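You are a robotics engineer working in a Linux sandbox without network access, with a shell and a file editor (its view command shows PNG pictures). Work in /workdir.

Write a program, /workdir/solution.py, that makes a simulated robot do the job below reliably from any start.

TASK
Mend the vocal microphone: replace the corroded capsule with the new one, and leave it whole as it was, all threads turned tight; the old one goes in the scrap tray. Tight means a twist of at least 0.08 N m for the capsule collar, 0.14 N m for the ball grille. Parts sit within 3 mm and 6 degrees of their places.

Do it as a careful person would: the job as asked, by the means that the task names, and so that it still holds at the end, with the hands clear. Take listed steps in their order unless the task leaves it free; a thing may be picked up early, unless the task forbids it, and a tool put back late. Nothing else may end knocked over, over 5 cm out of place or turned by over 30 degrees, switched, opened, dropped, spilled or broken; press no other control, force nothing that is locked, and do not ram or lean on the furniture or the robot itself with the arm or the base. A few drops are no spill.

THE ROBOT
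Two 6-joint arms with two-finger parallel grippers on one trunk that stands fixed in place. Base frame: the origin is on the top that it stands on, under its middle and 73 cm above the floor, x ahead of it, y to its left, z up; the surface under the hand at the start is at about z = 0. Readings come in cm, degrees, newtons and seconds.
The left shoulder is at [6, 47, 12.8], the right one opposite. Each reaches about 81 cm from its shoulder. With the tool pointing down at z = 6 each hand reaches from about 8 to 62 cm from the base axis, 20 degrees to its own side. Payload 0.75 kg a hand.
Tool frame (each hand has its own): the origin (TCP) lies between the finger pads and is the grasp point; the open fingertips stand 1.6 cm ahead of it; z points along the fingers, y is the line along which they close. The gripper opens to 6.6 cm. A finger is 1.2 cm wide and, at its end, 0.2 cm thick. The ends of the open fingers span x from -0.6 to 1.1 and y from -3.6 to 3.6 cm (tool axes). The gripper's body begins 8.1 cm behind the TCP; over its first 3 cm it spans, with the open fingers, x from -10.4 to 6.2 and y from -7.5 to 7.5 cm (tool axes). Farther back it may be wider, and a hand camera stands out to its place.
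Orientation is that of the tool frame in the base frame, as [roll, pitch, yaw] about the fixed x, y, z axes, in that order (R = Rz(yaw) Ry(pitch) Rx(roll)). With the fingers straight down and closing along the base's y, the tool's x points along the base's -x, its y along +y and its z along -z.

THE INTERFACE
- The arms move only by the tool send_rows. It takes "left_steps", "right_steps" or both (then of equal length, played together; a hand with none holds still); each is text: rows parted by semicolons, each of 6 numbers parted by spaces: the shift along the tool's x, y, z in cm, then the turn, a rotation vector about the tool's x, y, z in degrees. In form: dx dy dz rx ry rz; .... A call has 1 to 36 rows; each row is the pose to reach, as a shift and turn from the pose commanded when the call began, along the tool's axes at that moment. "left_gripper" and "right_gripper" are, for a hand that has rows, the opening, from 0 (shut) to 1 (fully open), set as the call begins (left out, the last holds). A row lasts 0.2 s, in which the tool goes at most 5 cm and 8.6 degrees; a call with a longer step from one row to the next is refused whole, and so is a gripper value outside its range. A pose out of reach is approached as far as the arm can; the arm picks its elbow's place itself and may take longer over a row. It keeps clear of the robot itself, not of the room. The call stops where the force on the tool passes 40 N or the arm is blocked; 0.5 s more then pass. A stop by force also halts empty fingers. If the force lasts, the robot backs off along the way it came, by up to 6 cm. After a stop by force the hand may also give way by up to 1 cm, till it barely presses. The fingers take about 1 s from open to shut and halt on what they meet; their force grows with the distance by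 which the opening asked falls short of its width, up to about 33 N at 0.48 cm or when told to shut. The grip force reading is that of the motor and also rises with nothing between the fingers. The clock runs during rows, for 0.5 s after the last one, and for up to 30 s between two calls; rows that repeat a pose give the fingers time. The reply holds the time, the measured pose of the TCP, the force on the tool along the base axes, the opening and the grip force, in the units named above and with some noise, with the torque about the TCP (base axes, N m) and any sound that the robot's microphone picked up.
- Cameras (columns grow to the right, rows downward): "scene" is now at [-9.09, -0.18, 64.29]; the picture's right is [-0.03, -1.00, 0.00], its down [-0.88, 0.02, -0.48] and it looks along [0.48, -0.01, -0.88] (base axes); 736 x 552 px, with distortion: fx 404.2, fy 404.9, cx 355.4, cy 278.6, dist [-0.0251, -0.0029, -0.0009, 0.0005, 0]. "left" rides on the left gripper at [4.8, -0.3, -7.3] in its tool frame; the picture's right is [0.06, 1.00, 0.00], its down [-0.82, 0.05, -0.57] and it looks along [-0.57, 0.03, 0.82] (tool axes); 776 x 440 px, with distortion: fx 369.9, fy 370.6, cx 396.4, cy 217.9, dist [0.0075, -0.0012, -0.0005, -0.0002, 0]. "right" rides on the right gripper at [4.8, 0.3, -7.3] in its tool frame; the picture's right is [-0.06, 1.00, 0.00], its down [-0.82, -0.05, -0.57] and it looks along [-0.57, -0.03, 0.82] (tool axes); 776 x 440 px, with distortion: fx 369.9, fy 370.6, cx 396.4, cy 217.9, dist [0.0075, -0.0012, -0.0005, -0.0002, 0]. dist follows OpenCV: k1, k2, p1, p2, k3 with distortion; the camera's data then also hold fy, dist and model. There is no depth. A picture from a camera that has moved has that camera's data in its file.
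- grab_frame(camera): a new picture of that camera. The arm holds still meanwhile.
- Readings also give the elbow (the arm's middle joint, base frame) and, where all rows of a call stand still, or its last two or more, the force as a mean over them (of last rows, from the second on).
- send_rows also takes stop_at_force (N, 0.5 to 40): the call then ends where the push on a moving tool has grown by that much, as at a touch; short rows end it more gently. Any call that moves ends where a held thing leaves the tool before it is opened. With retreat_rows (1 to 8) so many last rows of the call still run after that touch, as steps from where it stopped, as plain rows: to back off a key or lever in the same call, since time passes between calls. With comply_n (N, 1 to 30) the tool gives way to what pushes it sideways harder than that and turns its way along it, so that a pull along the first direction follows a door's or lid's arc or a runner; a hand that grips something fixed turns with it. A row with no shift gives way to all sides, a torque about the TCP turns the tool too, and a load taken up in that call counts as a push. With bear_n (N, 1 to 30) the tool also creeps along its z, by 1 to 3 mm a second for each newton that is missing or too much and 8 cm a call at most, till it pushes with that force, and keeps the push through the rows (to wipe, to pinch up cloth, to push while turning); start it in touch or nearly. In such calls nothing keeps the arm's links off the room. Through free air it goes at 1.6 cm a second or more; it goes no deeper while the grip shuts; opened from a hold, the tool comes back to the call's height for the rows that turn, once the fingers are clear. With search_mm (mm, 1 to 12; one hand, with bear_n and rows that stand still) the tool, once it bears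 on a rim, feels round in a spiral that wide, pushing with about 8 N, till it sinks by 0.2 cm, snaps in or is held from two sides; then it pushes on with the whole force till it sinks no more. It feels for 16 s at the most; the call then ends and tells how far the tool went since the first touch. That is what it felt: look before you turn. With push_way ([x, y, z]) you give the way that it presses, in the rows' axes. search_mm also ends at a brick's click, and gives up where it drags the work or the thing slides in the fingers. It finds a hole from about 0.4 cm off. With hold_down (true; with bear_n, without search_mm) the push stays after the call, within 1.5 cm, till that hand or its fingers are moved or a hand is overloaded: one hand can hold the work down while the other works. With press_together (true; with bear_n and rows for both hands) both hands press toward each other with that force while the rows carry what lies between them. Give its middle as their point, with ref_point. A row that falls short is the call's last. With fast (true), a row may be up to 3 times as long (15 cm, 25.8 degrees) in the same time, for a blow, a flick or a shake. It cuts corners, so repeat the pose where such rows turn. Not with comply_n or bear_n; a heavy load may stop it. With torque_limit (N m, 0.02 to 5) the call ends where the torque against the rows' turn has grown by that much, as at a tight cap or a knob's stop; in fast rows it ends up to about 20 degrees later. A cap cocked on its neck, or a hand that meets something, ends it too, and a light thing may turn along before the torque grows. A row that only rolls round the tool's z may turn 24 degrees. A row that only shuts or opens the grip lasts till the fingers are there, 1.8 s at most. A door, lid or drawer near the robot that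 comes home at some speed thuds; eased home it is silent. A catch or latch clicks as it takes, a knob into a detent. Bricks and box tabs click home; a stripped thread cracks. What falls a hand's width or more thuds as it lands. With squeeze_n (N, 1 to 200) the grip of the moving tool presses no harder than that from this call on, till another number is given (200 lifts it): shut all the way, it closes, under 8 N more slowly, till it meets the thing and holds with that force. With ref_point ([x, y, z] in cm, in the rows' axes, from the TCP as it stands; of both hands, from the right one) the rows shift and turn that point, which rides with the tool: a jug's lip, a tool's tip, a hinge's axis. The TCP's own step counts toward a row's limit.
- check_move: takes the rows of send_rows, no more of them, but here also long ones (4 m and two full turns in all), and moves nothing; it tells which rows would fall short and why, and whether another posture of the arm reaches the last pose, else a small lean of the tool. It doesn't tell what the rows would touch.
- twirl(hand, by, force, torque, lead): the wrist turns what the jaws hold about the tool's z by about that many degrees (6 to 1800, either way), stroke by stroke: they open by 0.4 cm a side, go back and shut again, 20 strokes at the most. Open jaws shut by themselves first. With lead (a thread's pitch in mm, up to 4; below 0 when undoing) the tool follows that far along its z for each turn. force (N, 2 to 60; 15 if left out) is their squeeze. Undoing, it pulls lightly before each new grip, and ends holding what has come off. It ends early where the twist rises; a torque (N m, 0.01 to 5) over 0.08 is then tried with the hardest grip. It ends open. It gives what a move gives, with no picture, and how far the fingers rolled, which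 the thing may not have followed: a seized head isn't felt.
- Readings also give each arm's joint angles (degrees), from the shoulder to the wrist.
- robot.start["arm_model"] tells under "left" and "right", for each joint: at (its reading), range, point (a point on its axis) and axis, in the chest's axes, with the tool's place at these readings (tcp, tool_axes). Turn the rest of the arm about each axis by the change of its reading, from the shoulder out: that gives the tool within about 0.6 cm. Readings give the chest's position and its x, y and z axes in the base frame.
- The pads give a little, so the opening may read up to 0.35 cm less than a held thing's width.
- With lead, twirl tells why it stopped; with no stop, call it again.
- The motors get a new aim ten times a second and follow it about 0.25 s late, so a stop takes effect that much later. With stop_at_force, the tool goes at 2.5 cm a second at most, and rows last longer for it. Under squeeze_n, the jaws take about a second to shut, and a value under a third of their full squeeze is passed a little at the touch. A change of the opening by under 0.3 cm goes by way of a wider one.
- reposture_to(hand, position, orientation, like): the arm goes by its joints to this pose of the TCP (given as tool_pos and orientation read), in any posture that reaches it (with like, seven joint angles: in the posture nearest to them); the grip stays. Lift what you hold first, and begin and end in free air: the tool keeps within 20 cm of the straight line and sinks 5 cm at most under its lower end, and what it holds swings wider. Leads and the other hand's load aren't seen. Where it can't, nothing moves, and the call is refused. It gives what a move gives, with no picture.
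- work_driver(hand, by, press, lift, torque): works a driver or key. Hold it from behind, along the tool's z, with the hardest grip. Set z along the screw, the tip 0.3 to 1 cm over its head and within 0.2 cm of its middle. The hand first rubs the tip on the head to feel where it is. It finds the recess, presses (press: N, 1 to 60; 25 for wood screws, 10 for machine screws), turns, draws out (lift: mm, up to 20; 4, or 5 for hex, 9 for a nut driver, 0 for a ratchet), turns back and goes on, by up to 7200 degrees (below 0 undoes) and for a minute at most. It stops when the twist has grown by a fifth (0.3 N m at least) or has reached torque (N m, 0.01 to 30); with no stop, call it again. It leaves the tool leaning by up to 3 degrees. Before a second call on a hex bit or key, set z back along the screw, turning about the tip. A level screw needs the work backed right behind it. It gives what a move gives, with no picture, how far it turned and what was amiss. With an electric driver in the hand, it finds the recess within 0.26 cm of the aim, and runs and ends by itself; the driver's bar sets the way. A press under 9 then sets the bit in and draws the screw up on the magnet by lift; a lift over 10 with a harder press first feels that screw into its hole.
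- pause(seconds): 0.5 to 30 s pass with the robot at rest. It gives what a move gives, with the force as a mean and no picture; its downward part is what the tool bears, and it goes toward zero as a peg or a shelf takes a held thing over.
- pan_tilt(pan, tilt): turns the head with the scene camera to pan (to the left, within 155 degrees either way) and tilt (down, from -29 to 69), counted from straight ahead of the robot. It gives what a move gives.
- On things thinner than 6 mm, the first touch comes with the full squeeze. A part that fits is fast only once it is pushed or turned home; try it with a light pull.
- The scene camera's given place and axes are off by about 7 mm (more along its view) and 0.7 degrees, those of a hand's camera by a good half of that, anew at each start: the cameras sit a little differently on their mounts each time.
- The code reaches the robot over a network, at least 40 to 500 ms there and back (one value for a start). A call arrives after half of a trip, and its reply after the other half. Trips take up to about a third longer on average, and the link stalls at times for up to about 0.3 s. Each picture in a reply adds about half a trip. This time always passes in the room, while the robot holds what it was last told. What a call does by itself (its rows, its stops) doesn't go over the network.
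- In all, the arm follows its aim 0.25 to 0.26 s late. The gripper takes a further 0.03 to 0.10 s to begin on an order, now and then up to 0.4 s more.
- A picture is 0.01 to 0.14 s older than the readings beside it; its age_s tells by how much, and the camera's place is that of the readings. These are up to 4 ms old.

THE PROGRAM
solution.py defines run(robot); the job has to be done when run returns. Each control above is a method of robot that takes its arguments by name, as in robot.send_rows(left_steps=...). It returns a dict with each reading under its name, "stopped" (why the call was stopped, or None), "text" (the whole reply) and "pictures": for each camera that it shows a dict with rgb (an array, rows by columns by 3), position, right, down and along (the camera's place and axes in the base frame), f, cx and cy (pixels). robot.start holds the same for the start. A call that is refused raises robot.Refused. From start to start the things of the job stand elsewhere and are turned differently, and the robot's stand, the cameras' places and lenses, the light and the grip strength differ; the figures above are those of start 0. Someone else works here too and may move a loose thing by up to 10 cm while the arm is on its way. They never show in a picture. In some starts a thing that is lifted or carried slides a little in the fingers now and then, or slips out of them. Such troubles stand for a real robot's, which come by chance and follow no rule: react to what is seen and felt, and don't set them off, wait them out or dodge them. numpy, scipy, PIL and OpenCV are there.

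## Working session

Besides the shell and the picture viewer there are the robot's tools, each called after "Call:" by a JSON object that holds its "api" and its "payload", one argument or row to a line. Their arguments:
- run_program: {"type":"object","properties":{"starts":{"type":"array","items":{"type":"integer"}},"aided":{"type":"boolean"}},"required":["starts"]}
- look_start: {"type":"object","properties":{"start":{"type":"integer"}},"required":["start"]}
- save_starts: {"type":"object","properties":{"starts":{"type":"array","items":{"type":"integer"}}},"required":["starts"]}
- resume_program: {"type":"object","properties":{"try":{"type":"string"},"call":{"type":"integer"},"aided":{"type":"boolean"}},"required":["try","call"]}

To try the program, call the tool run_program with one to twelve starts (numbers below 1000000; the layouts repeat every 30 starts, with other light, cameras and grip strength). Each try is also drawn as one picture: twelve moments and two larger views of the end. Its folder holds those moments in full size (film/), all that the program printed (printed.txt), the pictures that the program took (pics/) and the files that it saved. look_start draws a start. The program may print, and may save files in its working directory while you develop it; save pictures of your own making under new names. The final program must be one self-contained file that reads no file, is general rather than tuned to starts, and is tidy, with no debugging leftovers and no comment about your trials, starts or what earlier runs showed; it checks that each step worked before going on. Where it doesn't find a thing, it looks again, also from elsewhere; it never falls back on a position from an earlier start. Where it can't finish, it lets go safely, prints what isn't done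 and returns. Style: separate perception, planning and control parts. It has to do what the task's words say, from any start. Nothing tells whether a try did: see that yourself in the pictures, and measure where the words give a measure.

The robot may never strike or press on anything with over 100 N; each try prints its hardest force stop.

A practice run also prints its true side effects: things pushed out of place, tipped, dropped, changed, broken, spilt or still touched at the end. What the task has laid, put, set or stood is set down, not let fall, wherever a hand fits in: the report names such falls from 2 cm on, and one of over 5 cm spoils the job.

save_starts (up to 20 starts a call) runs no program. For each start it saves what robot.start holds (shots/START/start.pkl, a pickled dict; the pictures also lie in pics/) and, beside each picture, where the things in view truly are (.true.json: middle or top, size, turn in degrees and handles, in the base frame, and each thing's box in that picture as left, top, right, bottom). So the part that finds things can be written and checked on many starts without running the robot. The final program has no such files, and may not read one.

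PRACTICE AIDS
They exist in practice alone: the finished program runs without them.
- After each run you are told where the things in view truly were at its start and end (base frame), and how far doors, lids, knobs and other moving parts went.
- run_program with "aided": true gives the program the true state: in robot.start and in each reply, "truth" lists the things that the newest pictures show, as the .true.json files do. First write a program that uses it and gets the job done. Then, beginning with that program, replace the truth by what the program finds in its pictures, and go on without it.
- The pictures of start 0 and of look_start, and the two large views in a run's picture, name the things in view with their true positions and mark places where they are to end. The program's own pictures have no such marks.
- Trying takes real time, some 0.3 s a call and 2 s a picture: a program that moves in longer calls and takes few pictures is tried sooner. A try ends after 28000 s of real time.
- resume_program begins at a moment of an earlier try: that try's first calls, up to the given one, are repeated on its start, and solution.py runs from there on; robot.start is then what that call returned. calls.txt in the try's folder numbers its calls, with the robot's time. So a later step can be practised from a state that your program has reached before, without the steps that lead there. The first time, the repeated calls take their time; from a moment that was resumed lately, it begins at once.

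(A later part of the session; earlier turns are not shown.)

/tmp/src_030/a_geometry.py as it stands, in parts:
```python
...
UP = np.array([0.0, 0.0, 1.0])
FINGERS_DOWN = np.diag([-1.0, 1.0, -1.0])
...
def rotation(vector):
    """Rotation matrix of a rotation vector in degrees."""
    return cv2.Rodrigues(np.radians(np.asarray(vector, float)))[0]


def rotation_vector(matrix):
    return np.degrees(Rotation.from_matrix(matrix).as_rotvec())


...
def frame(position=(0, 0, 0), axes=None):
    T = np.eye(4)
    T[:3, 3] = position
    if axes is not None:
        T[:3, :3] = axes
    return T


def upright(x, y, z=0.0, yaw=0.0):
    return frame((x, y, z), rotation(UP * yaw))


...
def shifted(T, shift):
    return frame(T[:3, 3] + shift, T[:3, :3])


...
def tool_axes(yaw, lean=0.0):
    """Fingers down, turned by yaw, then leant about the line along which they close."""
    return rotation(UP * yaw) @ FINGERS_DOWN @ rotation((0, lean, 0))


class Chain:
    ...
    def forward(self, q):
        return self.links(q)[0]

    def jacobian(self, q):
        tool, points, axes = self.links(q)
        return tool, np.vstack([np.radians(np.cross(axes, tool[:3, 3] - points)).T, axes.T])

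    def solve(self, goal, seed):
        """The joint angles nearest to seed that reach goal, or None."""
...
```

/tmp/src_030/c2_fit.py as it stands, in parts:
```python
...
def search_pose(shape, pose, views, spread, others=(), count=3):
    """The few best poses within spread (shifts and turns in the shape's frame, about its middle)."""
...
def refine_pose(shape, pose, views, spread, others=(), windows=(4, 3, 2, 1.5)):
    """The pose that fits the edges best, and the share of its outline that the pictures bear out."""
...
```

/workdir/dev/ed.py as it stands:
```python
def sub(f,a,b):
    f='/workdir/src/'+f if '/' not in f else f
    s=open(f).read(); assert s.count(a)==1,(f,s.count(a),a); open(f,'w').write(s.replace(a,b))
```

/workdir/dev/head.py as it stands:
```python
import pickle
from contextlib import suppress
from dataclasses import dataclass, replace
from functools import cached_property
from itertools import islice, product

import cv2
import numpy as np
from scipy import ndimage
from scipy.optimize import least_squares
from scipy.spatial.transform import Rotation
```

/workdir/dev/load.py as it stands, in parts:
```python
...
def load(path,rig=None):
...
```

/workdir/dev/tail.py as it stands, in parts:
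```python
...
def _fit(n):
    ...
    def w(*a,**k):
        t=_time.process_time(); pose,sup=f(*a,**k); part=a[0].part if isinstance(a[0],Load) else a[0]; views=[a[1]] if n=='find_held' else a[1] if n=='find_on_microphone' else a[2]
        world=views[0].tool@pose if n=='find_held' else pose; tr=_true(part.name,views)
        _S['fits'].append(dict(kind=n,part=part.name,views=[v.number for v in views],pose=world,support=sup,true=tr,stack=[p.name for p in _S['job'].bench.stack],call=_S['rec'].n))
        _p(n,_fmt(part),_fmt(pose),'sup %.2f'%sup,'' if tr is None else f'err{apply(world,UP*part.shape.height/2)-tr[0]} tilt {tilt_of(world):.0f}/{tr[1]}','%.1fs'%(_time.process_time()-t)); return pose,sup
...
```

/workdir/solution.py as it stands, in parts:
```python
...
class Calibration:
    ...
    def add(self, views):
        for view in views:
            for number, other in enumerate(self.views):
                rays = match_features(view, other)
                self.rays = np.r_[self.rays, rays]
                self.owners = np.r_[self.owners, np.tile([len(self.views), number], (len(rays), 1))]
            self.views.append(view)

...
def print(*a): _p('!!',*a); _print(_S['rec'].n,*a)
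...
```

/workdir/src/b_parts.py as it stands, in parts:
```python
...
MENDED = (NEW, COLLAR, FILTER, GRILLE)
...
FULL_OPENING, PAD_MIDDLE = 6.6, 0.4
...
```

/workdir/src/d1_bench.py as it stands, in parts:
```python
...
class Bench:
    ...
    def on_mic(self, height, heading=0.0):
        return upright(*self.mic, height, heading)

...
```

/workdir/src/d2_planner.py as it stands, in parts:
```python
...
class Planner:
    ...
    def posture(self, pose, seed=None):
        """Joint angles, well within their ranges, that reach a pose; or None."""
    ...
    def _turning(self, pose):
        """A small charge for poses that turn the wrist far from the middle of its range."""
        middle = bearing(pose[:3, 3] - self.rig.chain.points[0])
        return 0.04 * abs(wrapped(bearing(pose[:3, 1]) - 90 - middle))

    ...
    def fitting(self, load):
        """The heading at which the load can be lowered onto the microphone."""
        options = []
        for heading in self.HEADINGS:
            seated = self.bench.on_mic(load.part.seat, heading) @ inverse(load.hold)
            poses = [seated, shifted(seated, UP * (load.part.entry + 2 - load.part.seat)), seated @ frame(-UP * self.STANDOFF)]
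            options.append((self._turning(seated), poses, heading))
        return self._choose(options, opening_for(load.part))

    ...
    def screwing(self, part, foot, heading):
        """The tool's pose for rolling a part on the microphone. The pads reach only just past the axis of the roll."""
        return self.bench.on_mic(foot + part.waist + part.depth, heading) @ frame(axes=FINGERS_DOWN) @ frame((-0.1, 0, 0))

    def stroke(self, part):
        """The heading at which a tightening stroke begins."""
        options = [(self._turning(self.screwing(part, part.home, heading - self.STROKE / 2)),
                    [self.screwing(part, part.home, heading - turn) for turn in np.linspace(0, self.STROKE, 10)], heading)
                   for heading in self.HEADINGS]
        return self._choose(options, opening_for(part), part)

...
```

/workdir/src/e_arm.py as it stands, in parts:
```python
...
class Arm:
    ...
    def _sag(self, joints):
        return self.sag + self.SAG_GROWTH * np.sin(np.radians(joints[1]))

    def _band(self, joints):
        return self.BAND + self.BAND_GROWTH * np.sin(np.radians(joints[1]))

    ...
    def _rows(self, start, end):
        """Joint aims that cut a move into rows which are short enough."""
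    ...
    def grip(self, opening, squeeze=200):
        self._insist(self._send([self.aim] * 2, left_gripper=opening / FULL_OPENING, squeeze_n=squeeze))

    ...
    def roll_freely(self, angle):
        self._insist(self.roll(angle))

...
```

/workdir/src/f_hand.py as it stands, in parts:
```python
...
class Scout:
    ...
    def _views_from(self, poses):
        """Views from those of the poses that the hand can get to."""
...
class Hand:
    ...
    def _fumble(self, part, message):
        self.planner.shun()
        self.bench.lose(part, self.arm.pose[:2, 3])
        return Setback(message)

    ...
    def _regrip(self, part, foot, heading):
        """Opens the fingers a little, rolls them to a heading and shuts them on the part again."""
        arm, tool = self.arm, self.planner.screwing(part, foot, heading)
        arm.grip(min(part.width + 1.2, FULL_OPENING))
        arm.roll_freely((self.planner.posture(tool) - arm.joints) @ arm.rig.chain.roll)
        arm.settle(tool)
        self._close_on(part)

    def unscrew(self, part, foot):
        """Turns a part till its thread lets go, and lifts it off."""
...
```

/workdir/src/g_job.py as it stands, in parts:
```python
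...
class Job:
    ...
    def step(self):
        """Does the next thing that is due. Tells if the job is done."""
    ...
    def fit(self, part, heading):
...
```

```bash
cd /workdir; for r in runs/040_*; do echo == $r; grep -E "twists|find_on_microphone|SOUND|!! Set" $r/trace.txt | sed -E 's/\[[ 0-9.-]+ ([0-9.]+) *\]z\[[^]]*\]/ z=\1/; s/find_on_microphone/fom/; s/ +/ /g' | cut -c1-150; done
```

```text
== runs/040_start309
 262 SOUND ['heard: pop']
 330 SOUND ['heard: snap']
 346 fom new z=12.49 sup 0.79 err[-0.06 0.35 -0.03] tilt 0/0 0.3s
 401 fom collar z=13.45 sup 0.71 err[-0.07 0.34 -0. ] tilt 0/0 0.3s
 467 twists [0.06, -0.02, 0.17, 0.14, 0.2, 0.17, 0.18, 0.18, 0.17, 0.35]
 471 fom collar z=13.2 sup 0.68 err[-0.05 0.34 0.04] tilt 1/0 0.3s
 540 fom filter z=14.46 sup 0.78 err[-0.13 0.38 0.01] tilt 0/0 0.3s
 607 fom grille z=12.5 sup 0.67 err[-0.06 0.33 0.03] tilt 1/0 0.6s
 680 twists [0.05, 0.16, 0.17, 0.2, 0.23, 0.24, 0.25, -0.04, 0.28, 0.32, 0.25, 0.28, 0.5]
 684 fom grille z=12.22 sup 0.66 err[-0.07 0.34 0.05] tilt 1/0 0.4s
== runs/040_start310
 284 SOUND ['heard: pop']
 355 SOUND ['heard: snap']
 369 fom new z=12.49 sup 0.78 err[ 0.08 -0.24 -0.04] tilt 0/0 0.3s
 421 fom collar z=13.5 sup 0.69 err[ 0.07 -0.21 0.05] tilt 1/0 0.3s
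 504 twists [0.01, -0.02, 0.15, 0.16, 0.14, 0.19, 0.09, 0.37]
 508 fom collar z=13.17 sup 0.69 err[ 0.09 -0.25 0.02] tilt 1/0 0.3s
 560 fom filter z=14.43 sup 0.78 err[ 0.13 -0.21 -0.02] tilt 0/0 0.3s
 624 fom grille z=12.49 sup 0.66 err[ 0.06 -0.24 0.02] tilt 0/0 0.6s
 693 twists [0.11, 0.17, 0.15, 0.2, 0.21, 0.23, 0.28, 0.27, 0.3, 0.28, 0.23, 0.43]
 697 fom grille z=12.24 sup 0.65 err[ 0.08 -0.24 0.07] tilt 0/0 0.4s
== runs/040_start311
 280 SOUND ['heard: pop']
 348 SOUND ['heard: snap']
 362 fom new z=12.46 sup 0.75 err[-0.01 0.01 -0.06] tilt 0/0 0.3s
 424 fom collar z=13.45 sup 0.68 err[ 0. 0.03 -0.01] tilt 1/0 0.3s
 490 twists [0.01, -0.04, 0.01, 0.09, 0.12, 0.23, 0.49]
 494 fom collar z=13.19 sup 0.72 err[-0.02 0.03 0.03] tilt 1/0 0.2s
 548 fom filter z=14.44 sup 0.82 err[ 0.01 -0. -0.01] tilt 1/0 0.3s
 613 fom grille z=12.5 sup 0.65 err[-0.02 0.03 0.03] tilt 0/0 0.6s
 685 twists [-0.05, 0.1, 0.21, 0.18, 0.24, 0.28, 0.28, 0.27, 0.02, 0.27, 0.41]
 689 fom grille z=12.17 sup 0.64 err[-0. 0.01 -0. ] tilt 0/0 0.6s
== runs/040_start312
 275 SOUND ['heard: pop']
 345 SOUND ['heard: snap']
 358 fom new z=12.44 sup 0.78 err[ 0. -0.03 -0.09] tilt 0/0 0.3s
 420 fom collar z=13.45 sup 0.75 err[ 0.02 -0.02 -0.01] tilt 1/0 0.3s
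 494 twists [0.01, 0.0, 0.07, 0.14, 0.14, 0.16, 0.18, 0.15, 0.2, 0.1, 0.15, 0.19, 0.42]
 498 fom collar z=13.14 sup 0.74 err[ 0.02 -0. -0.01] tilt 1/0 0.3s
 556 fom filter z=14.41 sup 0.80 err[ 0.01 -0.03 -0.04] tilt 0/0 0.3s
 621 fom grille z=12.49 sup 0.67 err[ 0.02 -0.01 0.02] tilt 0/0 0.4s
 693 twists [0.01, 0.21, 0.22, 0.25, 0.26, -0.05, 0.3, 0.27, 0.28, 0.33, 0.66]
 697 fom grille z=12.2 sup 0.67 err[ 0.02 -0.02 0.03] tilt 0/0 0.4s
== runs/040_start313
 282 SOUND ['heard: pop']
 322 !! Setback: the new capsule isn't where it was
 368 SOUND ['heard: snap']
 382 fom new z=12.46 sup 0.76 err[-0.04 0.15 -0.07] tilt 0/0 0.3s
 435 fom collar z=13.45 sup 0.73 err[-0.06 0.16 -0.01] tilt 0/0 0.3s
 495 twists [0.04, 0.02, -0.01, 0.16, 0.15, 0.21, 0.15, 0.15, 0.18, 0.28, 0.36]
 499 fom collar z=13.18 sup 0.70 err[-0.05 0.17 0.03] tilt 1/0 0.3s
 559 fom filter z=14.46 sup 0.80 err[-0.11 0.14 0.01] tilt 0/0 0.3s
 620 fom grille z=12.5 sup 0.64 err[-0.05 0.18 0.03] tilt 0/0 0.5s
 685 twists [0.02, 0.19, 0.14, 0.21, 0.2, 0.2, 0.28, 0.26, 0.02, 0.27, 0.27, 0.28, 0.43]
 689 fom grille z=12.19 sup 0.64 err[-0.05 0.17 0.02] tilt 0/0 0.7s
== runs/040_start314
 289 SOUND ['heard: pop']
 356 SOUND ['heard: snap']
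 371 fom new z=12.44 sup 0.76 err[ 0. -0.03 -0.09] tilt 0/0 0.3s
 431 fom collar z=13.43 sup 0.71 err[ 0.03 -0.05 -0.03] tilt 1/0 0.3s
 493 twists [-0.01, 0.14, 0.16, 0.17, 0.21, 0.39]
 497 fom collar z=13.13 sup 0.69 err[ 0.04 -0.05 -0.03] tilt 2/0 0.3s
 555 fom filter z=14.46 sup 0.76 err[ 0.06 -0.02 0.01] tilt 0/0 0.3s
 626 fom grille z=12.46 sup 0.67 err[-0. -0.05 -0.01] tilt 0/0 0.6s
 708 twists [0.14, 0.15, 0.15, 0.16, 0.23, 0.24, 0.24, 0.26, 0.3, 0.28, 0.29, 0.35, 0.72]
 712 fom grille z=12.14 sup 0.65 err[ 0.01 -0.05 -0.03] tilt 0/0 0.6s
== runs/040_start318
 279 SOUND ['heard: pop']
 353 SOUND ['heard: snap']
 367 fom new z=12.45 sup 0.78 err[-0.03 0.03 -0.07] tilt 0/0 0.3s
 425 fom collar z=13.4 sup 0.77 err[-0.01 0.02 -0.05] tilt 0/0 0.2s
 488 twists [-0.03, 0.04, 0.15, 0.15, 0.17, 0.14, 0.18, 0.17, 0.3, 0.44]
 492 fom collar z=13.11 sup 0.75 err[-0.02 0.02 -0.05] tilt 1/0 0.3s
 544 fom filter z=14.47 sup 0.77 err[-0. 0.03 0.02] tilt 0/0 0.3s
 609 fom grille z=12.48 sup 0.71 err[-0.01 0.03 0.01] tilt 0/0 0.4s
 677 twists [0.06, 0.19, 0.21, 0.22, 0.24, 0.23, 0.25, 0.0, 0.33, 0.28, 0.28, 0.5]
 681 fom grille z=12.2 sup 0.68 err[-0.02 0.02 0.03] tilt 1/0 0.6s
== runs/040_start319
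 279 SOUND ['heard: pop']
 314 !! Setback: the new capsule isn't where it was
 402 SOUND ['heard: snap']
 416 fom new z=12.5 sup 0.73 err[ 0. -0. -0.03] tilt 0/0 0.3s
 471 fom collar z=13.46 sup 0.71 err[0. 0.02 0. ] tilt 1/0 0.2s
 554 twists [0.04, -0.03, 0.01, 0.1, 0.11, 0.16, 0.16, 0.2, 0.21, 0.14, 0.29, 0.3, 0.1, 0.3, 0.17, 0.21, 0.18, 0.27, 0.33]
 558 fom collar z=13.22 sup 0.67 err[-0.01 0.01 0.07] tilt 1/0 0.3s
 615 fom filter z=14.45 sup 0.76 err[0.01 0.01 0. ] tilt 0/0 0.2s
 684 fom grille z=12.47 sup 0.61 err[-0.01 0.01 -0. ] tilt 0/0 0.6s
 756 twists [0.16, 0.22, 0.21, 0.22, 0.26, 0.31, -0.02, 0.27, 0.28, 0.39, 0.66]
 760 fom grille z=12.18 sup 0.60 err[0. 0. 0.01] tilt 0/0 0.4s
== runs/040_start323
 266 SOUND ['heard: pop']
 338 SOUND ['heard: snap']
 351 fom new z=12.48 sup 0.72 err[ 0.12 -0.3 -0.05] tilt 0/0 0.3s
 353 !! Setback: the capsule collar isn't where it was
 421 fom collar z=13.48 sup 0.70 err[ 0.11 -0.31 0.03] tilt 1/0 0.3s
 489 twists [-0.0, 0.13, 0.14, 0.14, 0.15, 0.14, 0.16, 0.13, 0.15, 0.29, 0.42]
 493 fom collar z=13.2 sup 0.70 err[ 0.13 -0.3 0.04] tilt 1/0 0.2s
 543 fom filter z=14.41 sup 0.75 err[ 0.11 -0.28 -0.04] tilt 0/0 0.3s
 606 fom grille z=12.46 sup 0.65 err[ 0.13 -0.3 -0.01] tilt 0/0 0.7s
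 689 twists [0.14, 0.13, 0.2, 0.24, 0.19, 0.25, 0.25, 0.28, 0.32, -0.01, 0.27, 0.29, 0.28, 0.62]
 693 fom grille z=12.2 sup 0.64 err[ 0.12 -0.31 0.03] tilt 0/0 0.6s
== runs/040_start324
 300 SOUND ['heard: pop']
 368 SOUND ['heard: snap']
 384 fom new z=12.47 sup 0.75 err[ 0.03 -0.17 -0.05] tilt 0/0 0.3s
 410 !! Setback: stopped in row 1 (left hand): the held thing left the tool; the commanded pose is now the measured one
 478 fom collar z=13.51 sup 0.63 err[ 0.05 -0.14 0.05] tilt 0/0 0.3s
 569 twists [-0.02, -0.02, 0.1, 0.13, 0.22, 0.17, 0.13, 0.26, 0.29, 0.07, 0.16, 0.24, 0.22, 0.25, 0.2, 0.14, 0.17, 0.03, 0.07, 0.09, 0.16, 0.22, 0.37]
 573 fom collar z=13.15 sup 0.67 err[ 0.04 -0.18 -0.01] tilt 1/0 0.2s
 630 fom filter z=14.43 sup 0.71 err[ 0.01 -0.13 -0.02] tilt 0/0 0.3s
 694 fom grille z=12.52 sup 0.62 err[ 0.03 -0.16 0.05] tilt 0/0 0.4s
 777 twists [-0.02, 0.06, 0.31, 0.32, 0.23, 0.27, 0.55]
 781 fom grille z=12.18 sup 0.58 err[ 0.03 -0.16 0.01] tilt 0/0 0.4s
== runs/040_start326
 298 SOUND ['heard: pop']
 377 SOUND ['heard: snap']
 391 fom new z=12.47 sup 0.73 err[-0.05 0.15 -0.06] tilt 1/0 0.3s
 447 fom collar z=13.43 sup 0.74 err[-0.07 0.15 -0.02] tilt 0/0 0.3s
 543 twists [0.03, 0.03, 0.11, 0.16, 0.14, 0.14, 0.15, 0.19, 0.16, 0.28, 0.38]
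 547 fom collar z=13.14 sup 0.73 err[-0.07 0.14 -0.02] tilt 0/0 0.3s
 603 fom filter z=14.42 sup 0.75 err[-0.01 0.14 -0.03] tilt 1/0 0.2s
 677 fom grille z=12.48 sup 0.65 err[-0.06 0.13 0.01] tilt 0/0 0.5s
 760 twists [0.01, 0.06, 0.2, 0.2, 0.22, 0.21, 0.26, 0.27, 0.3, 0.25, 0.39, 0.68]
 764 fom grille z=12.14 sup 0.62 err[-0.05 0.13 -0.03] tilt 1/0 0.6s
== runs/040_start328
 273 SOUND ['heard: pop']
 341 SOUND ['heard: snap']
 354 fom new z=12.46 sup 0.65 err[-0.02 0.07 -0.06] tilt 1/0 0.3s
 412 fom collar z=13.51 sup 0.65 err[-0.04 0.08 0.06] tilt 1/0 0.3s
 479 twists [0.04, 0.12, 0.13, 0.11, 0.13, 0.19, 0.13, 0.19, 0.16, 0.37]
 483 fom collar z=13.21 sup 0.63 err[-0.03 0.06 0.05] tilt 0/0 0.2s
 534 fom filter z=14.47 sup 0.72 err[-0.01 0.09 0.02] tilt 0/0 0.3s
 594 fom grille z=12.5 sup 0.58 err[-0.05 0.11 0.03] tilt 0/0 0.6s
 666 twists [0.05, 0.18, 0.2, 0.27, 0.24, 0.26, 0.31, 0.27, 0.31, 0.47]
 670 fom grille z=12.22 sup 0.56 err[-0.03 0.09 0.05] tilt 0/0 0.6s
```

View /workdir/runs/040_start324/film.png

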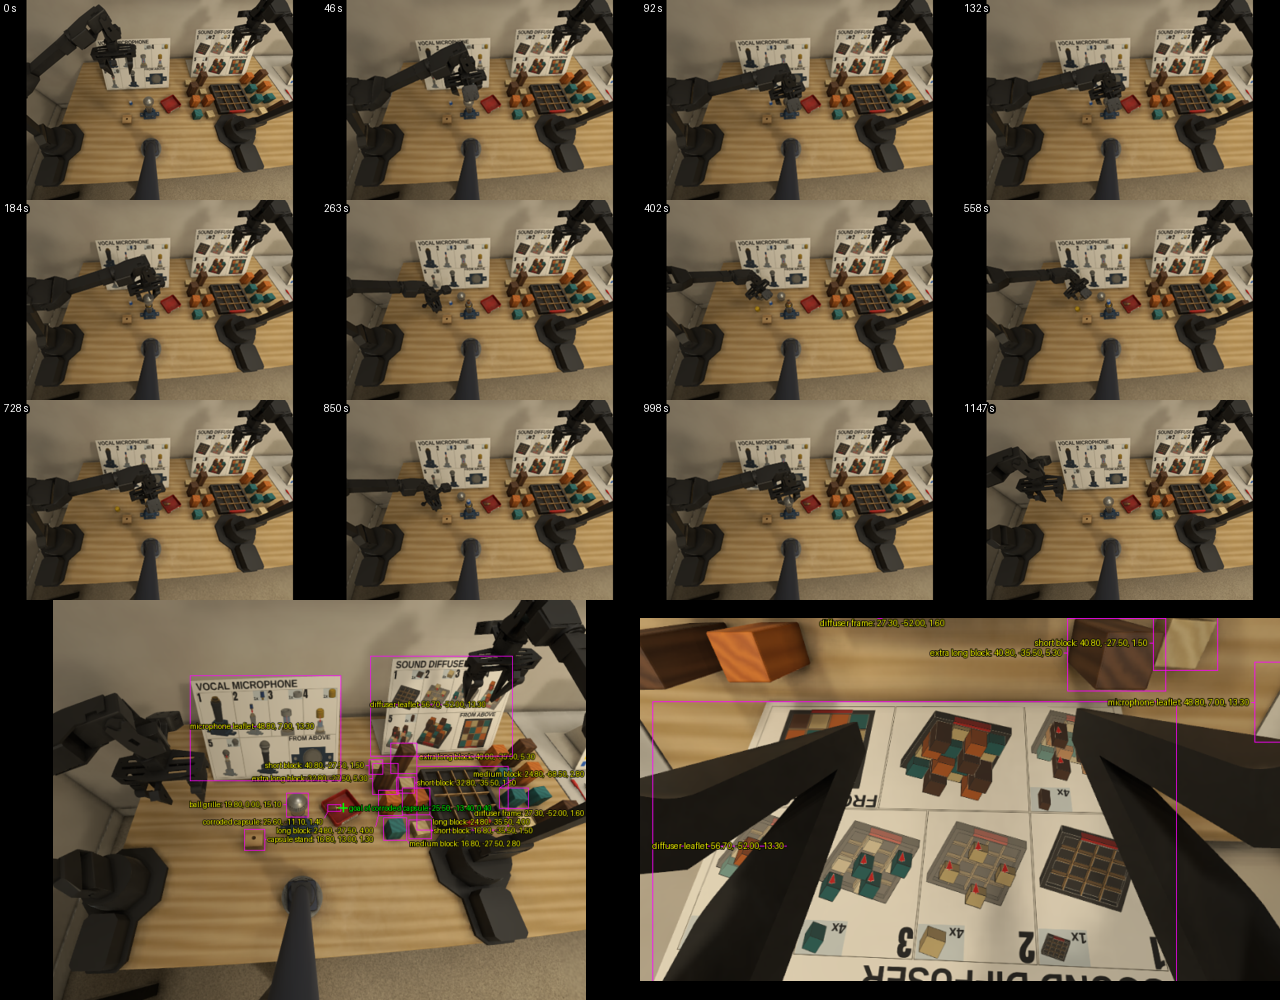

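```bash
cd /workdir && cat > dev/doc.py <<'E'
"""Mends the vocal microphone with the left arm and its camera.

The hand first looks the table over, which also tells it the errors of its joints and of its camera.
It then unscrews the ball grille, lifts off the pop filter, unscrews the collar, pulls the corroded
capsule and lays it in the scrap tray, and builds the microphone up again with the new capsule.
Each part is seen before it is taken, in the fingers, and on its seat; each thread is turned till it
meets its shoulder. A part that was moved or has slipped is looked for and taken up again.

Lengths are in cm, angles in degrees, forces in N and twists in N m.
"""

E
cat > final.sh <<'E'
#!/bin/bash
cd /workdir; { cat dev/doc.py; grep -v '^import pickle' dev/head.py; for f in src/*.py; do cat $f; echo; echo; done; } | python3 -c "import sys; print(sys.stdin.read().rstrip())" > solution.py; python3 -m py_compile solution.py
E
chmod +x final.sh; ./final.sh; head -32 solution.py; wc solution.py; python3 - <<'E'
import ast,re,collections
s=open('/workdir/solution.py').read(); t=ast.parse(s)
words=collections.Counter(re.findall(r'[A-Za-z_]\w*',s))
defs=set()
for n in ast.walk(t):
    if isinstance(n,(ast.FunctionDef,ast.ClassDef)): defs.add(n.name)
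    elif isinstance(n,ast.Name) and isinstance(n.ctx,ast.Store): defs.add(n.id)
    elif isinstance(n,ast.Attribute) and isinstance(n.ctx,ast.Store): defs.add(n.attr)
    elif isinstance(n,ast.alias): defs.add(n.asname or n.name)
    elif isinstance(n,ast.arg): defs.add(n.arg)
print('once:',[d for d in defs if words[d]<2])
for f in ast.walk(t):
    if isinstance(f,ast.FunctionDef):
        st={n.id for n in ast.walk(f) if isinstance(n,ast.Name) and isinstance(n.ctx,ast.Store)}|{a.arg for a in f.args.args}
        ld={n.id for n in ast.walk(f) if isinstance(n,ast.Name) and isinstance(n.ctx,ast.Load)}
        if st-ld-{'_','self'}: print(f.name,st-ld-{'_','self'})
print('long:',[(i+1,len(l)) for i,l in enumerate(s.split('\n')) if len(l)>120])
print([l for l in s.split('\n') if re.search(r'\b(open|pickle|truth|trial|debug)\b',l)])
E
```

```text
"""Mends the vocal microphone with the left arm and its camera.

The hand first looks the table over, which also tells it the errors of its joints and of its camera.
It then unscrews the ball grille, lifts off the pop filter, unscrews the collar, pulls the corroded
capsule and lays it in the scrap tray, and builds the microphone up again with the new capsule.
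Each part is seen before it is taken, in the fingers, and on its seat; each thread is turned till it
meets its shoulder. A part that was moved or has slipped is looked for and taken up again.

Lengths are in cm, angles in degrees, forces in N and twists in N m.
"""

from contextlib import suppress
from dataclasses import dataclass, replace
from functools import cached_property
from itertools import islice, product

import cv2
import numpy as np
from scipy import ndimage
from scipy.optimize import least_squares
from scipy.spatial.transform import Rotation


# ======================================================================
# Geometry
# ======================================================================

UP = np.array([0.0, 0.0, 1.0])
FINGERS_DOWN = np.diag([-1.0, 1.0, -1.0])


class Setback(Exception):
 1839  9857 85794 solution.py
once: []
long: [(243, 122), (703, 124), (704, 126), (706, 127), (791, 126), (809, 121), (986, 127), (1026, 122), (1031, 122), (1045, 128), (1083, 126), (1146, 123), (1191, 123), (1240, 121), (1323, 125), (1731, 123), (1829, 121)]
['        """The tool\'s axes, the depth and the opening for taking a part. In a cramped place the fingers open less,', '        """Ways up, over and down, the plainest first; the last turn the wrist in open air."""', '        """Brings the open fingers around a part."""', '        """Draws the open fingers straight back, and opens them wide."""', '        """Brings the open fingers around a threaded part. Returns the heading at which tightening strokes begin."""']
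```

```bash
cd /workdir && awk 'length>120{print FILENAME":"FNR": "$0}' src/*.py
```

```text
src/b_parts.py:84:         return upright(*place[:2], floor - lowest, heading) @ frame(axes=rotation((0, tilt, 0))) @ frame(-UP * self.waist)
src/c5_finding.py:22:     seeds = [(seed, spread) for pose, spread in guesses for seed in search_pose(part.shape, pose, views, spread, others, 2)]
src/c5_finding.py:23:     rough = sorted((refine_pose(part.shape, seed, views, spread, others, (4, 2))[::-1] + (spread,) for seed, spread in seeds),
src/c5_finding.py:25:     return max((refine_pose(part.shape, pose, views, spread, others) for _, pose, spread in rough[:4]), key=lambda fit: fit[1])
src/d1_bench.py:52:         posts += [(*self.mic, part.shape.radius, part.home + part.shape.height) for part in self.stack if part is not without]
src/d1_bench.py:70:         """How far each point is from the table and from all that stands on it; low things count as smaller by leeway."""
src/d2_planner.py:126:             poses = [seated, shifted(seated, UP * (load.part.entry + 2 - load.part.seat)), seated @ frame(-UP * self.STANDOFF)]
src/d2_planner.py:166:         return self.bench.on_mic(foot + part.waist + part.depth, heading) @ frame(axes=FINGERS_DOWN) @ frame((-0.1, 0, 0))
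src/d2_planner.py:171:                     [self.screwing(part, part.home, heading - turn) for turn in np.linspace(0, self.STROKE, 10)], heading)
src/d2_planner.py:185:             options.append((0.3 * abs(lean) + self._turning(tool) + 40 * alike + 25 * hidden, [tool, shifted(tool, -UP)], tool))
src/d2_planner.py:223:         """Postures that take the hand up to a height, as straight as its reach allows, and, if asked, point it down there."""
src/e_arm.py:52:             rows = [np.r_[step[:3, 3], rotation_vector(step[:3, :3])] for step in (origin @ forward(aim) for aim in batch)]
src/e_arm.py:97:             aims += self._rows(aims[-1], joints + self._sag(joints) + self._band(joints) * np.tanh((joints - last) / 0.08))
src/e_arm.py:146:         steps = np.linalg.solve(self.rig.chain.jacobian(self.joints)[1], np.eye(6)[:, :2] @ [offsets.real, offsets.imag])
src/f_hand.py:59:         calibration.add(self._views_from(frame((*bench.mic, 22.5), tool_axes(heading)) for heading in (-170, -100, -10, 80)))
src/g_job.py:73:         """Brings the part in the fingers to the tray, onto the microphone or, to wait or be gripped anew, to the table."""
src/g_job.py:171:         return left + [f"the {part.name} isn't fitted" for part in MENDED if part not in stack or part is self.unchecked]
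```

```bash
cd /workdir && cp -r src /tmp/src_040 && python3 - <<'E'
import sys; sys.path.insert(0,'dev')
from ed import sub
sub('b_parts.py','''        return upright(*place[:2], floor - lowest, heading) @ frame(axes=rotation((0, tilt, 0))) @ frame(-UP * self.waist)
''','''        waist = upright(*place[:2], floor - lowest, heading) @ frame(axes=rotation((0, tilt, 0)))
        return waist @ frame(-UP * self.waist)
''')
sub('c5_finding.py','''    seeds = [(seed, spread) for pose, spread in guesses for seed in search_pose(part.shape, pose, views, spread, others, 2)]
    rough = sorted((refine_pose(part.shape, seed, views, spread, others, (4, 2))[::-1] + (spread,) for seed, spread in seeds),
                   key=lambda fit: -fit[0])
    return max((refine_pose(part.shape, pose, views, spread, others) for _, pose, spread in rough[:4]), key=lambda fit: fit[1])
''','''    rough = [(*refine_pose(part.shape, seed, views, spread, others, (4, 2)), spread)
             for pose, spread in guesses for seed in search_pose(part.shape, pose, views, spread, others, 2)]
    rough.sort(key=lambda fit: -fit[1])
    fits = [refine_pose(part.shape, pose, views, spread, others) for pose, _, spread in rough[:4]]
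    return max(fits, key=lambda fit: fit[1])
''')
sub('d1_bench.py','''part.home + part.shape.height) for part in self.stack if part is not without]
''','''part.home + part.shape.height)
                  for part in self.stack if part is not without]
''')
sub('d1_bench.py','''"""How far each point is from the table and from all that stands on it; low things count as smaller by leeway."""''','''"""How far each point is from the table and all that stands on it; low things count as smaller by leeway."""''')
sub('d2_planner.py','''            poses = [seated, shifted(seated, UP * (load.part.entry + 2 - load.part.seat)), seated @ frame(-UP * self.STANDOFF)]
''','''            above = shifted(seated, UP * (load.part.entry + 2 - load.part.seat))
            poses = [seated, above, seated @ frame(-UP * self.STANDOFF)]
''')
sub('d2_planner.py','''        return self.bench.on_mic(foot + part.waist + part.depth, heading) @ frame(axes=FINGERS_DOWN) @ frame((-0.1, 0, 0))
''','''        centred = self.bench.on_mic(foot + part.waist + part.depth, heading) @ frame(axes=FINGERS_DOWN)
        return centred @ frame((-0.1, 0, 0))
''')
sub('d2_planner.py','''        options = [(self._turning(self.screwing(part, part.home, heading - self.STROKE / 2)),
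                    [self.screwing(part, part.home, heading - turn) for turn in np.linspace(0, self.STROKE, 10)], heading)
                   for heading in self.HEADINGS]
''','''        options = []
        for heading in self.HEADINGS:
            poses = [self.screwing(part, part.home, heading - turn) for turn in np.linspace(0, self.STROKE, 10)]
            options.append((self._turning(self.screwing(part, part.home, heading - self.STROKE / 2)), poses, heading))
''')
sub('d2_planner.py','''            options.append((0.3 * abs(lean) + self._turning(tool) + 40 * alike + 25 * hidden, [tool, shifted(tool, -UP)], tool))
''','''            cost = 0.3 * abs(lean) + self._turning(tool) + 40 * alike + 25 * hidden
            options.append((cost, [tool, shifted(tool, -UP)], tool))
''')
sub('d2_planner.py','''"""Postures that take the hand up to a height, as straight as its reach allows, and, if asked, point it down there."""''','''"""Postures that raise the hand to a height, as straight as its reach allows; with level, it points down there."""'''.replace("as straight as its reach allows; with level, it points down there","as straight as it can; with level, it then points down"))
sub('e_arm.py','''            rows = [np.r_[step[:3, 3], rotation_vector(step[:3, :3])] for step in (origin @ forward(aim) for aim in batch)]
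''','''            steps = [origin @ forward(aim) for aim in batch]
            rows = [np.r_[step[:3, 3], rotation_vector(step[:3, :3])] for step in steps]
''')
sub('e_arm.py','''            aims += self._rows(aims[-1], joints + self._sag(joints) + self._band(joints) * np.tanh((joints - last) / 0.08))
''','''            lead = self._sag(joints) + self._band(joints) * np.tanh((joints - last) / 0.08)
            aims += self._rows(aims[-1], joints + lead)
''')
sub('e_arm.py','''        steps = np.linalg.solve(self.rig.chain.jacobian(self.joints)[1], np.eye(6)[:, :2] @ [offsets.real, offsets.imag])
''','''        jacobian = self.rig.chain.jacobian(self.joints)[1]
        steps = np.linalg.solve(jacobian, np.eye(6)[:, :2] @ [offsets.real, offsets.imag])
''')
sub('f_hand.py','''        calibration.add(self._views_from(frame((*bench.mic, 22.5), tool_axes(heading)) for heading in (-170, -100, -10, 80)))
''','''        overhead = [frame((*bench.mic, 22.5), tool_axes(heading)) for heading in (-170, -100, -10, 80)]
        calibration.add(self._views_from(overhead))
''')
sub('g_job.py','''"""Brings the part in the fingers to the tray, onto the microphone or, to wait or be gripped anew, to the table."""''','''"""Brings the load to the tray, onto the microphone or, to wait or be gripped anew, to the table."""''')
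sub('g_job.py','''        return left + [f"the {part.name} isn't fitted" for part in MENDED if part not in stack or part is self.unchecked]
''','''        unfitted = [part for part in MENDED if part not in stack or part is self.unchecked]
        return left + [f"the {part.name} isn't fitted" for part in unfitted]
''')
# a roll to a posture that isn't within reach is a setback like any other
sub('f_hand.py','''        arm, tool = self.arm, self.planner.screwing(part, foot, heading)
        arm.grip(min(part.width + 1.2, FULL_OPENING))
        arm.roll_freely((self.planner.posture(tool) - arm.joints) @ arm.rig.chain.roll)
''','''        arm, tool = self.arm, self.planner.screwing(part, foot, heading)
        joints = self.planner.posture(tool)
        if joints is None:
            raise self._fumble(part, f"the hand can't get a new grip on the {part.name}")
        arm.grip(min(part.width + 1.2, FULL_OPENING))
        arm.roll_freely((joints - arm.joints) @ arm.rig.chain.roll)
''')
E
awk 'length>120{print FILENAME":"FNR": "$0}' src/*.py; ./final.sh; grep -v "creep\|roll" runs/040_start324/trace.txt | awk '$1>=384 && $1<=480' | cut -c1-200; grep -v "creep\|roll" runs/040_start319/trace.txt | awk '$1>=305 && $1<=405' | cut -c1-200
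```

```text
 384  find_on_microphone new [19.29 -0.32 12.47]z[0. 0. 1.] sup 0.75 err[ 0.03 -0.17 -0.05] tilt 0/0 0.3s
 384 take collar
 384  pick collar [32. 17.  0.]z[0. 0. 1.]
 386   find_again collar [31.87 17.28 -0.01]z[0. 0. 1.] sup 0.68 err[ 0.1  -0.13 -0.06] tilt 0/0 0.2s
 409   find_held collar [1.38 0.35 2.66]z[-0.01 -0.01 -1.  ] sup 0.16 err[0.19 1.13 2.62] tilt 1/14 0.4s
 409 park collar@[0.4  0.   1.95]z[ 0.  0. -1.]
 409  parking -> [27. 12.  0.]z[0. 0. 1.] 0.0s
 409  set_down [27. 12.  0.]z[0. 0. 1.]
 410   STOP stopped in row 1 (left hand): the held thing left the tool; the commanded pose is now the measured one
 410 !! Setback: stopped in row 1 (left hand): the held thing left the tool; the commanded pose is now the measured one
 410 recover
 420 find collar
 420  _inspect collar [31.5  16.94]
 424  find_resting collar [33.38 15.87  0.06]z[0. 0. 1.] sup 0.64 err[ 0.13 -0.12  0.  ] tilt 0/0 1.9s
 424 take collar
 424  pick collar [33.38 15.87  0.06]z[0. 0. 1.]
 426   find_again collar [33.32 15.86  0.01]z[0. 0. 1.] sup 0.73 err[ 0.06 -0.13 -0.05] tilt 0/0 0.1s
 446   find_held collar [0.21 0.14 1.88]z[ 0.11 -0.   -0.99] sup 0.73 err[ 0.02 -0.22 -0.02] tilt 0/0 0.2s
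 446 fitting -> 15 0.1s
 446 fit collar 15
 446  slide_on 15 [0. 0.]
 448   find_held collar [0.22 0.14 1.86]z[ 0.11 -0.   -0.99] sup 0.62 err[ 0.09 -0.17  0.02] tilt 0/0 0.2s
 448   find_handle [0.04 0.03]
 474 secure collar
 478  find_on_microphone collar [19.32 -0.29 13.51]z[-0.01 -0.01  1.  ] sup 0.63 err[ 0.05 -0.14  0.05] tilt 0/0 0.3s
 478  tighten collar 13.51
 308  check_scrap
 308   find_tray
 312   holds -> True 0.0s
 312 take new
 312  pick new [14.91 32.19 -0.01]z[0. 0. 1.]
 314   find_again new [15.17 32.39 -0.02]z[0. 0. 1.] sup 0.01 err[-5.51  4.76  0.96] tilt 0/95 0.1s
 314 !! Setback: the new capsule isn't where it was
 314 recover
 317 find new
 317  _inspect new [14.91 32.19]
 325  find_resting new [22.08 26.39  1.21]z[-0.77  0.63 -0.08] sup 0.53 err[-0.13  0.01  0.05] tilt 95/95 3.6s
 325 take new
 325  pick new [22.08 26.39  1.21]z[-0.77  0.63 -0.08]
 327   find_again new [22.11 26.38  1.13]z[-0.78  0.63 -0.05] sup 0.57 err[-0.11 -0.01  0.02] tilt 93/95 0.2s
 345   find_held new [-2.38  0.01  1.4 ]z[ 1.    0.01 -0.03] sup 0.55 err[-0.08 -0.03 -0.  ] tilt 94/94 0.3s
 345 park new@[-2.38  0.01  1.4 ]z[ 1.    0.01 -0.03]
 345  parking -> [35.35 19.67  1.15]z[-0.5   0.86 -0.07] 14.9s
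 345  set_down [35.35 19.67  1.15]z[-0.5   0.86 -0.07]
 347   find_held new [-2.37  0.02  1.41]z[ 1.    0.01 -0.03] sup 0.57 err[-0.1  -0.01 -0.03] tilt 94/95 0.2s
 366 take new
 366  pick new [35.35 19.67  1.15]z[-0.5   0.86 -0.07]
 368   find_again new [36.24 20.19  1.12]z[-0.59  0.8  -0.07] sup 0.63 err[-0.04  0.01 -0.03] tilt 94/94 0.2s
 390   find_held new [-1.7   0.04  2.75]z[ 0.8   0.01 -0.6 ] sup 0.61 err[-0.03  0.05  0.06] tilt 95/95 0.2s
 390 fitting -> 0 0.0s
 390 fit new 0
 390  slide_on 0 [0. 0.]
 392   find_held new [-1.62  0.05  2.75]z[ 0.79  0.01 -0.62] sup 0.76 err[-0.01  0.03 -0.05] tilt 1/1 0.1s
 392   find_handle [-0.04 -0.  ]
 402   SOUND ['heard: snap']
```

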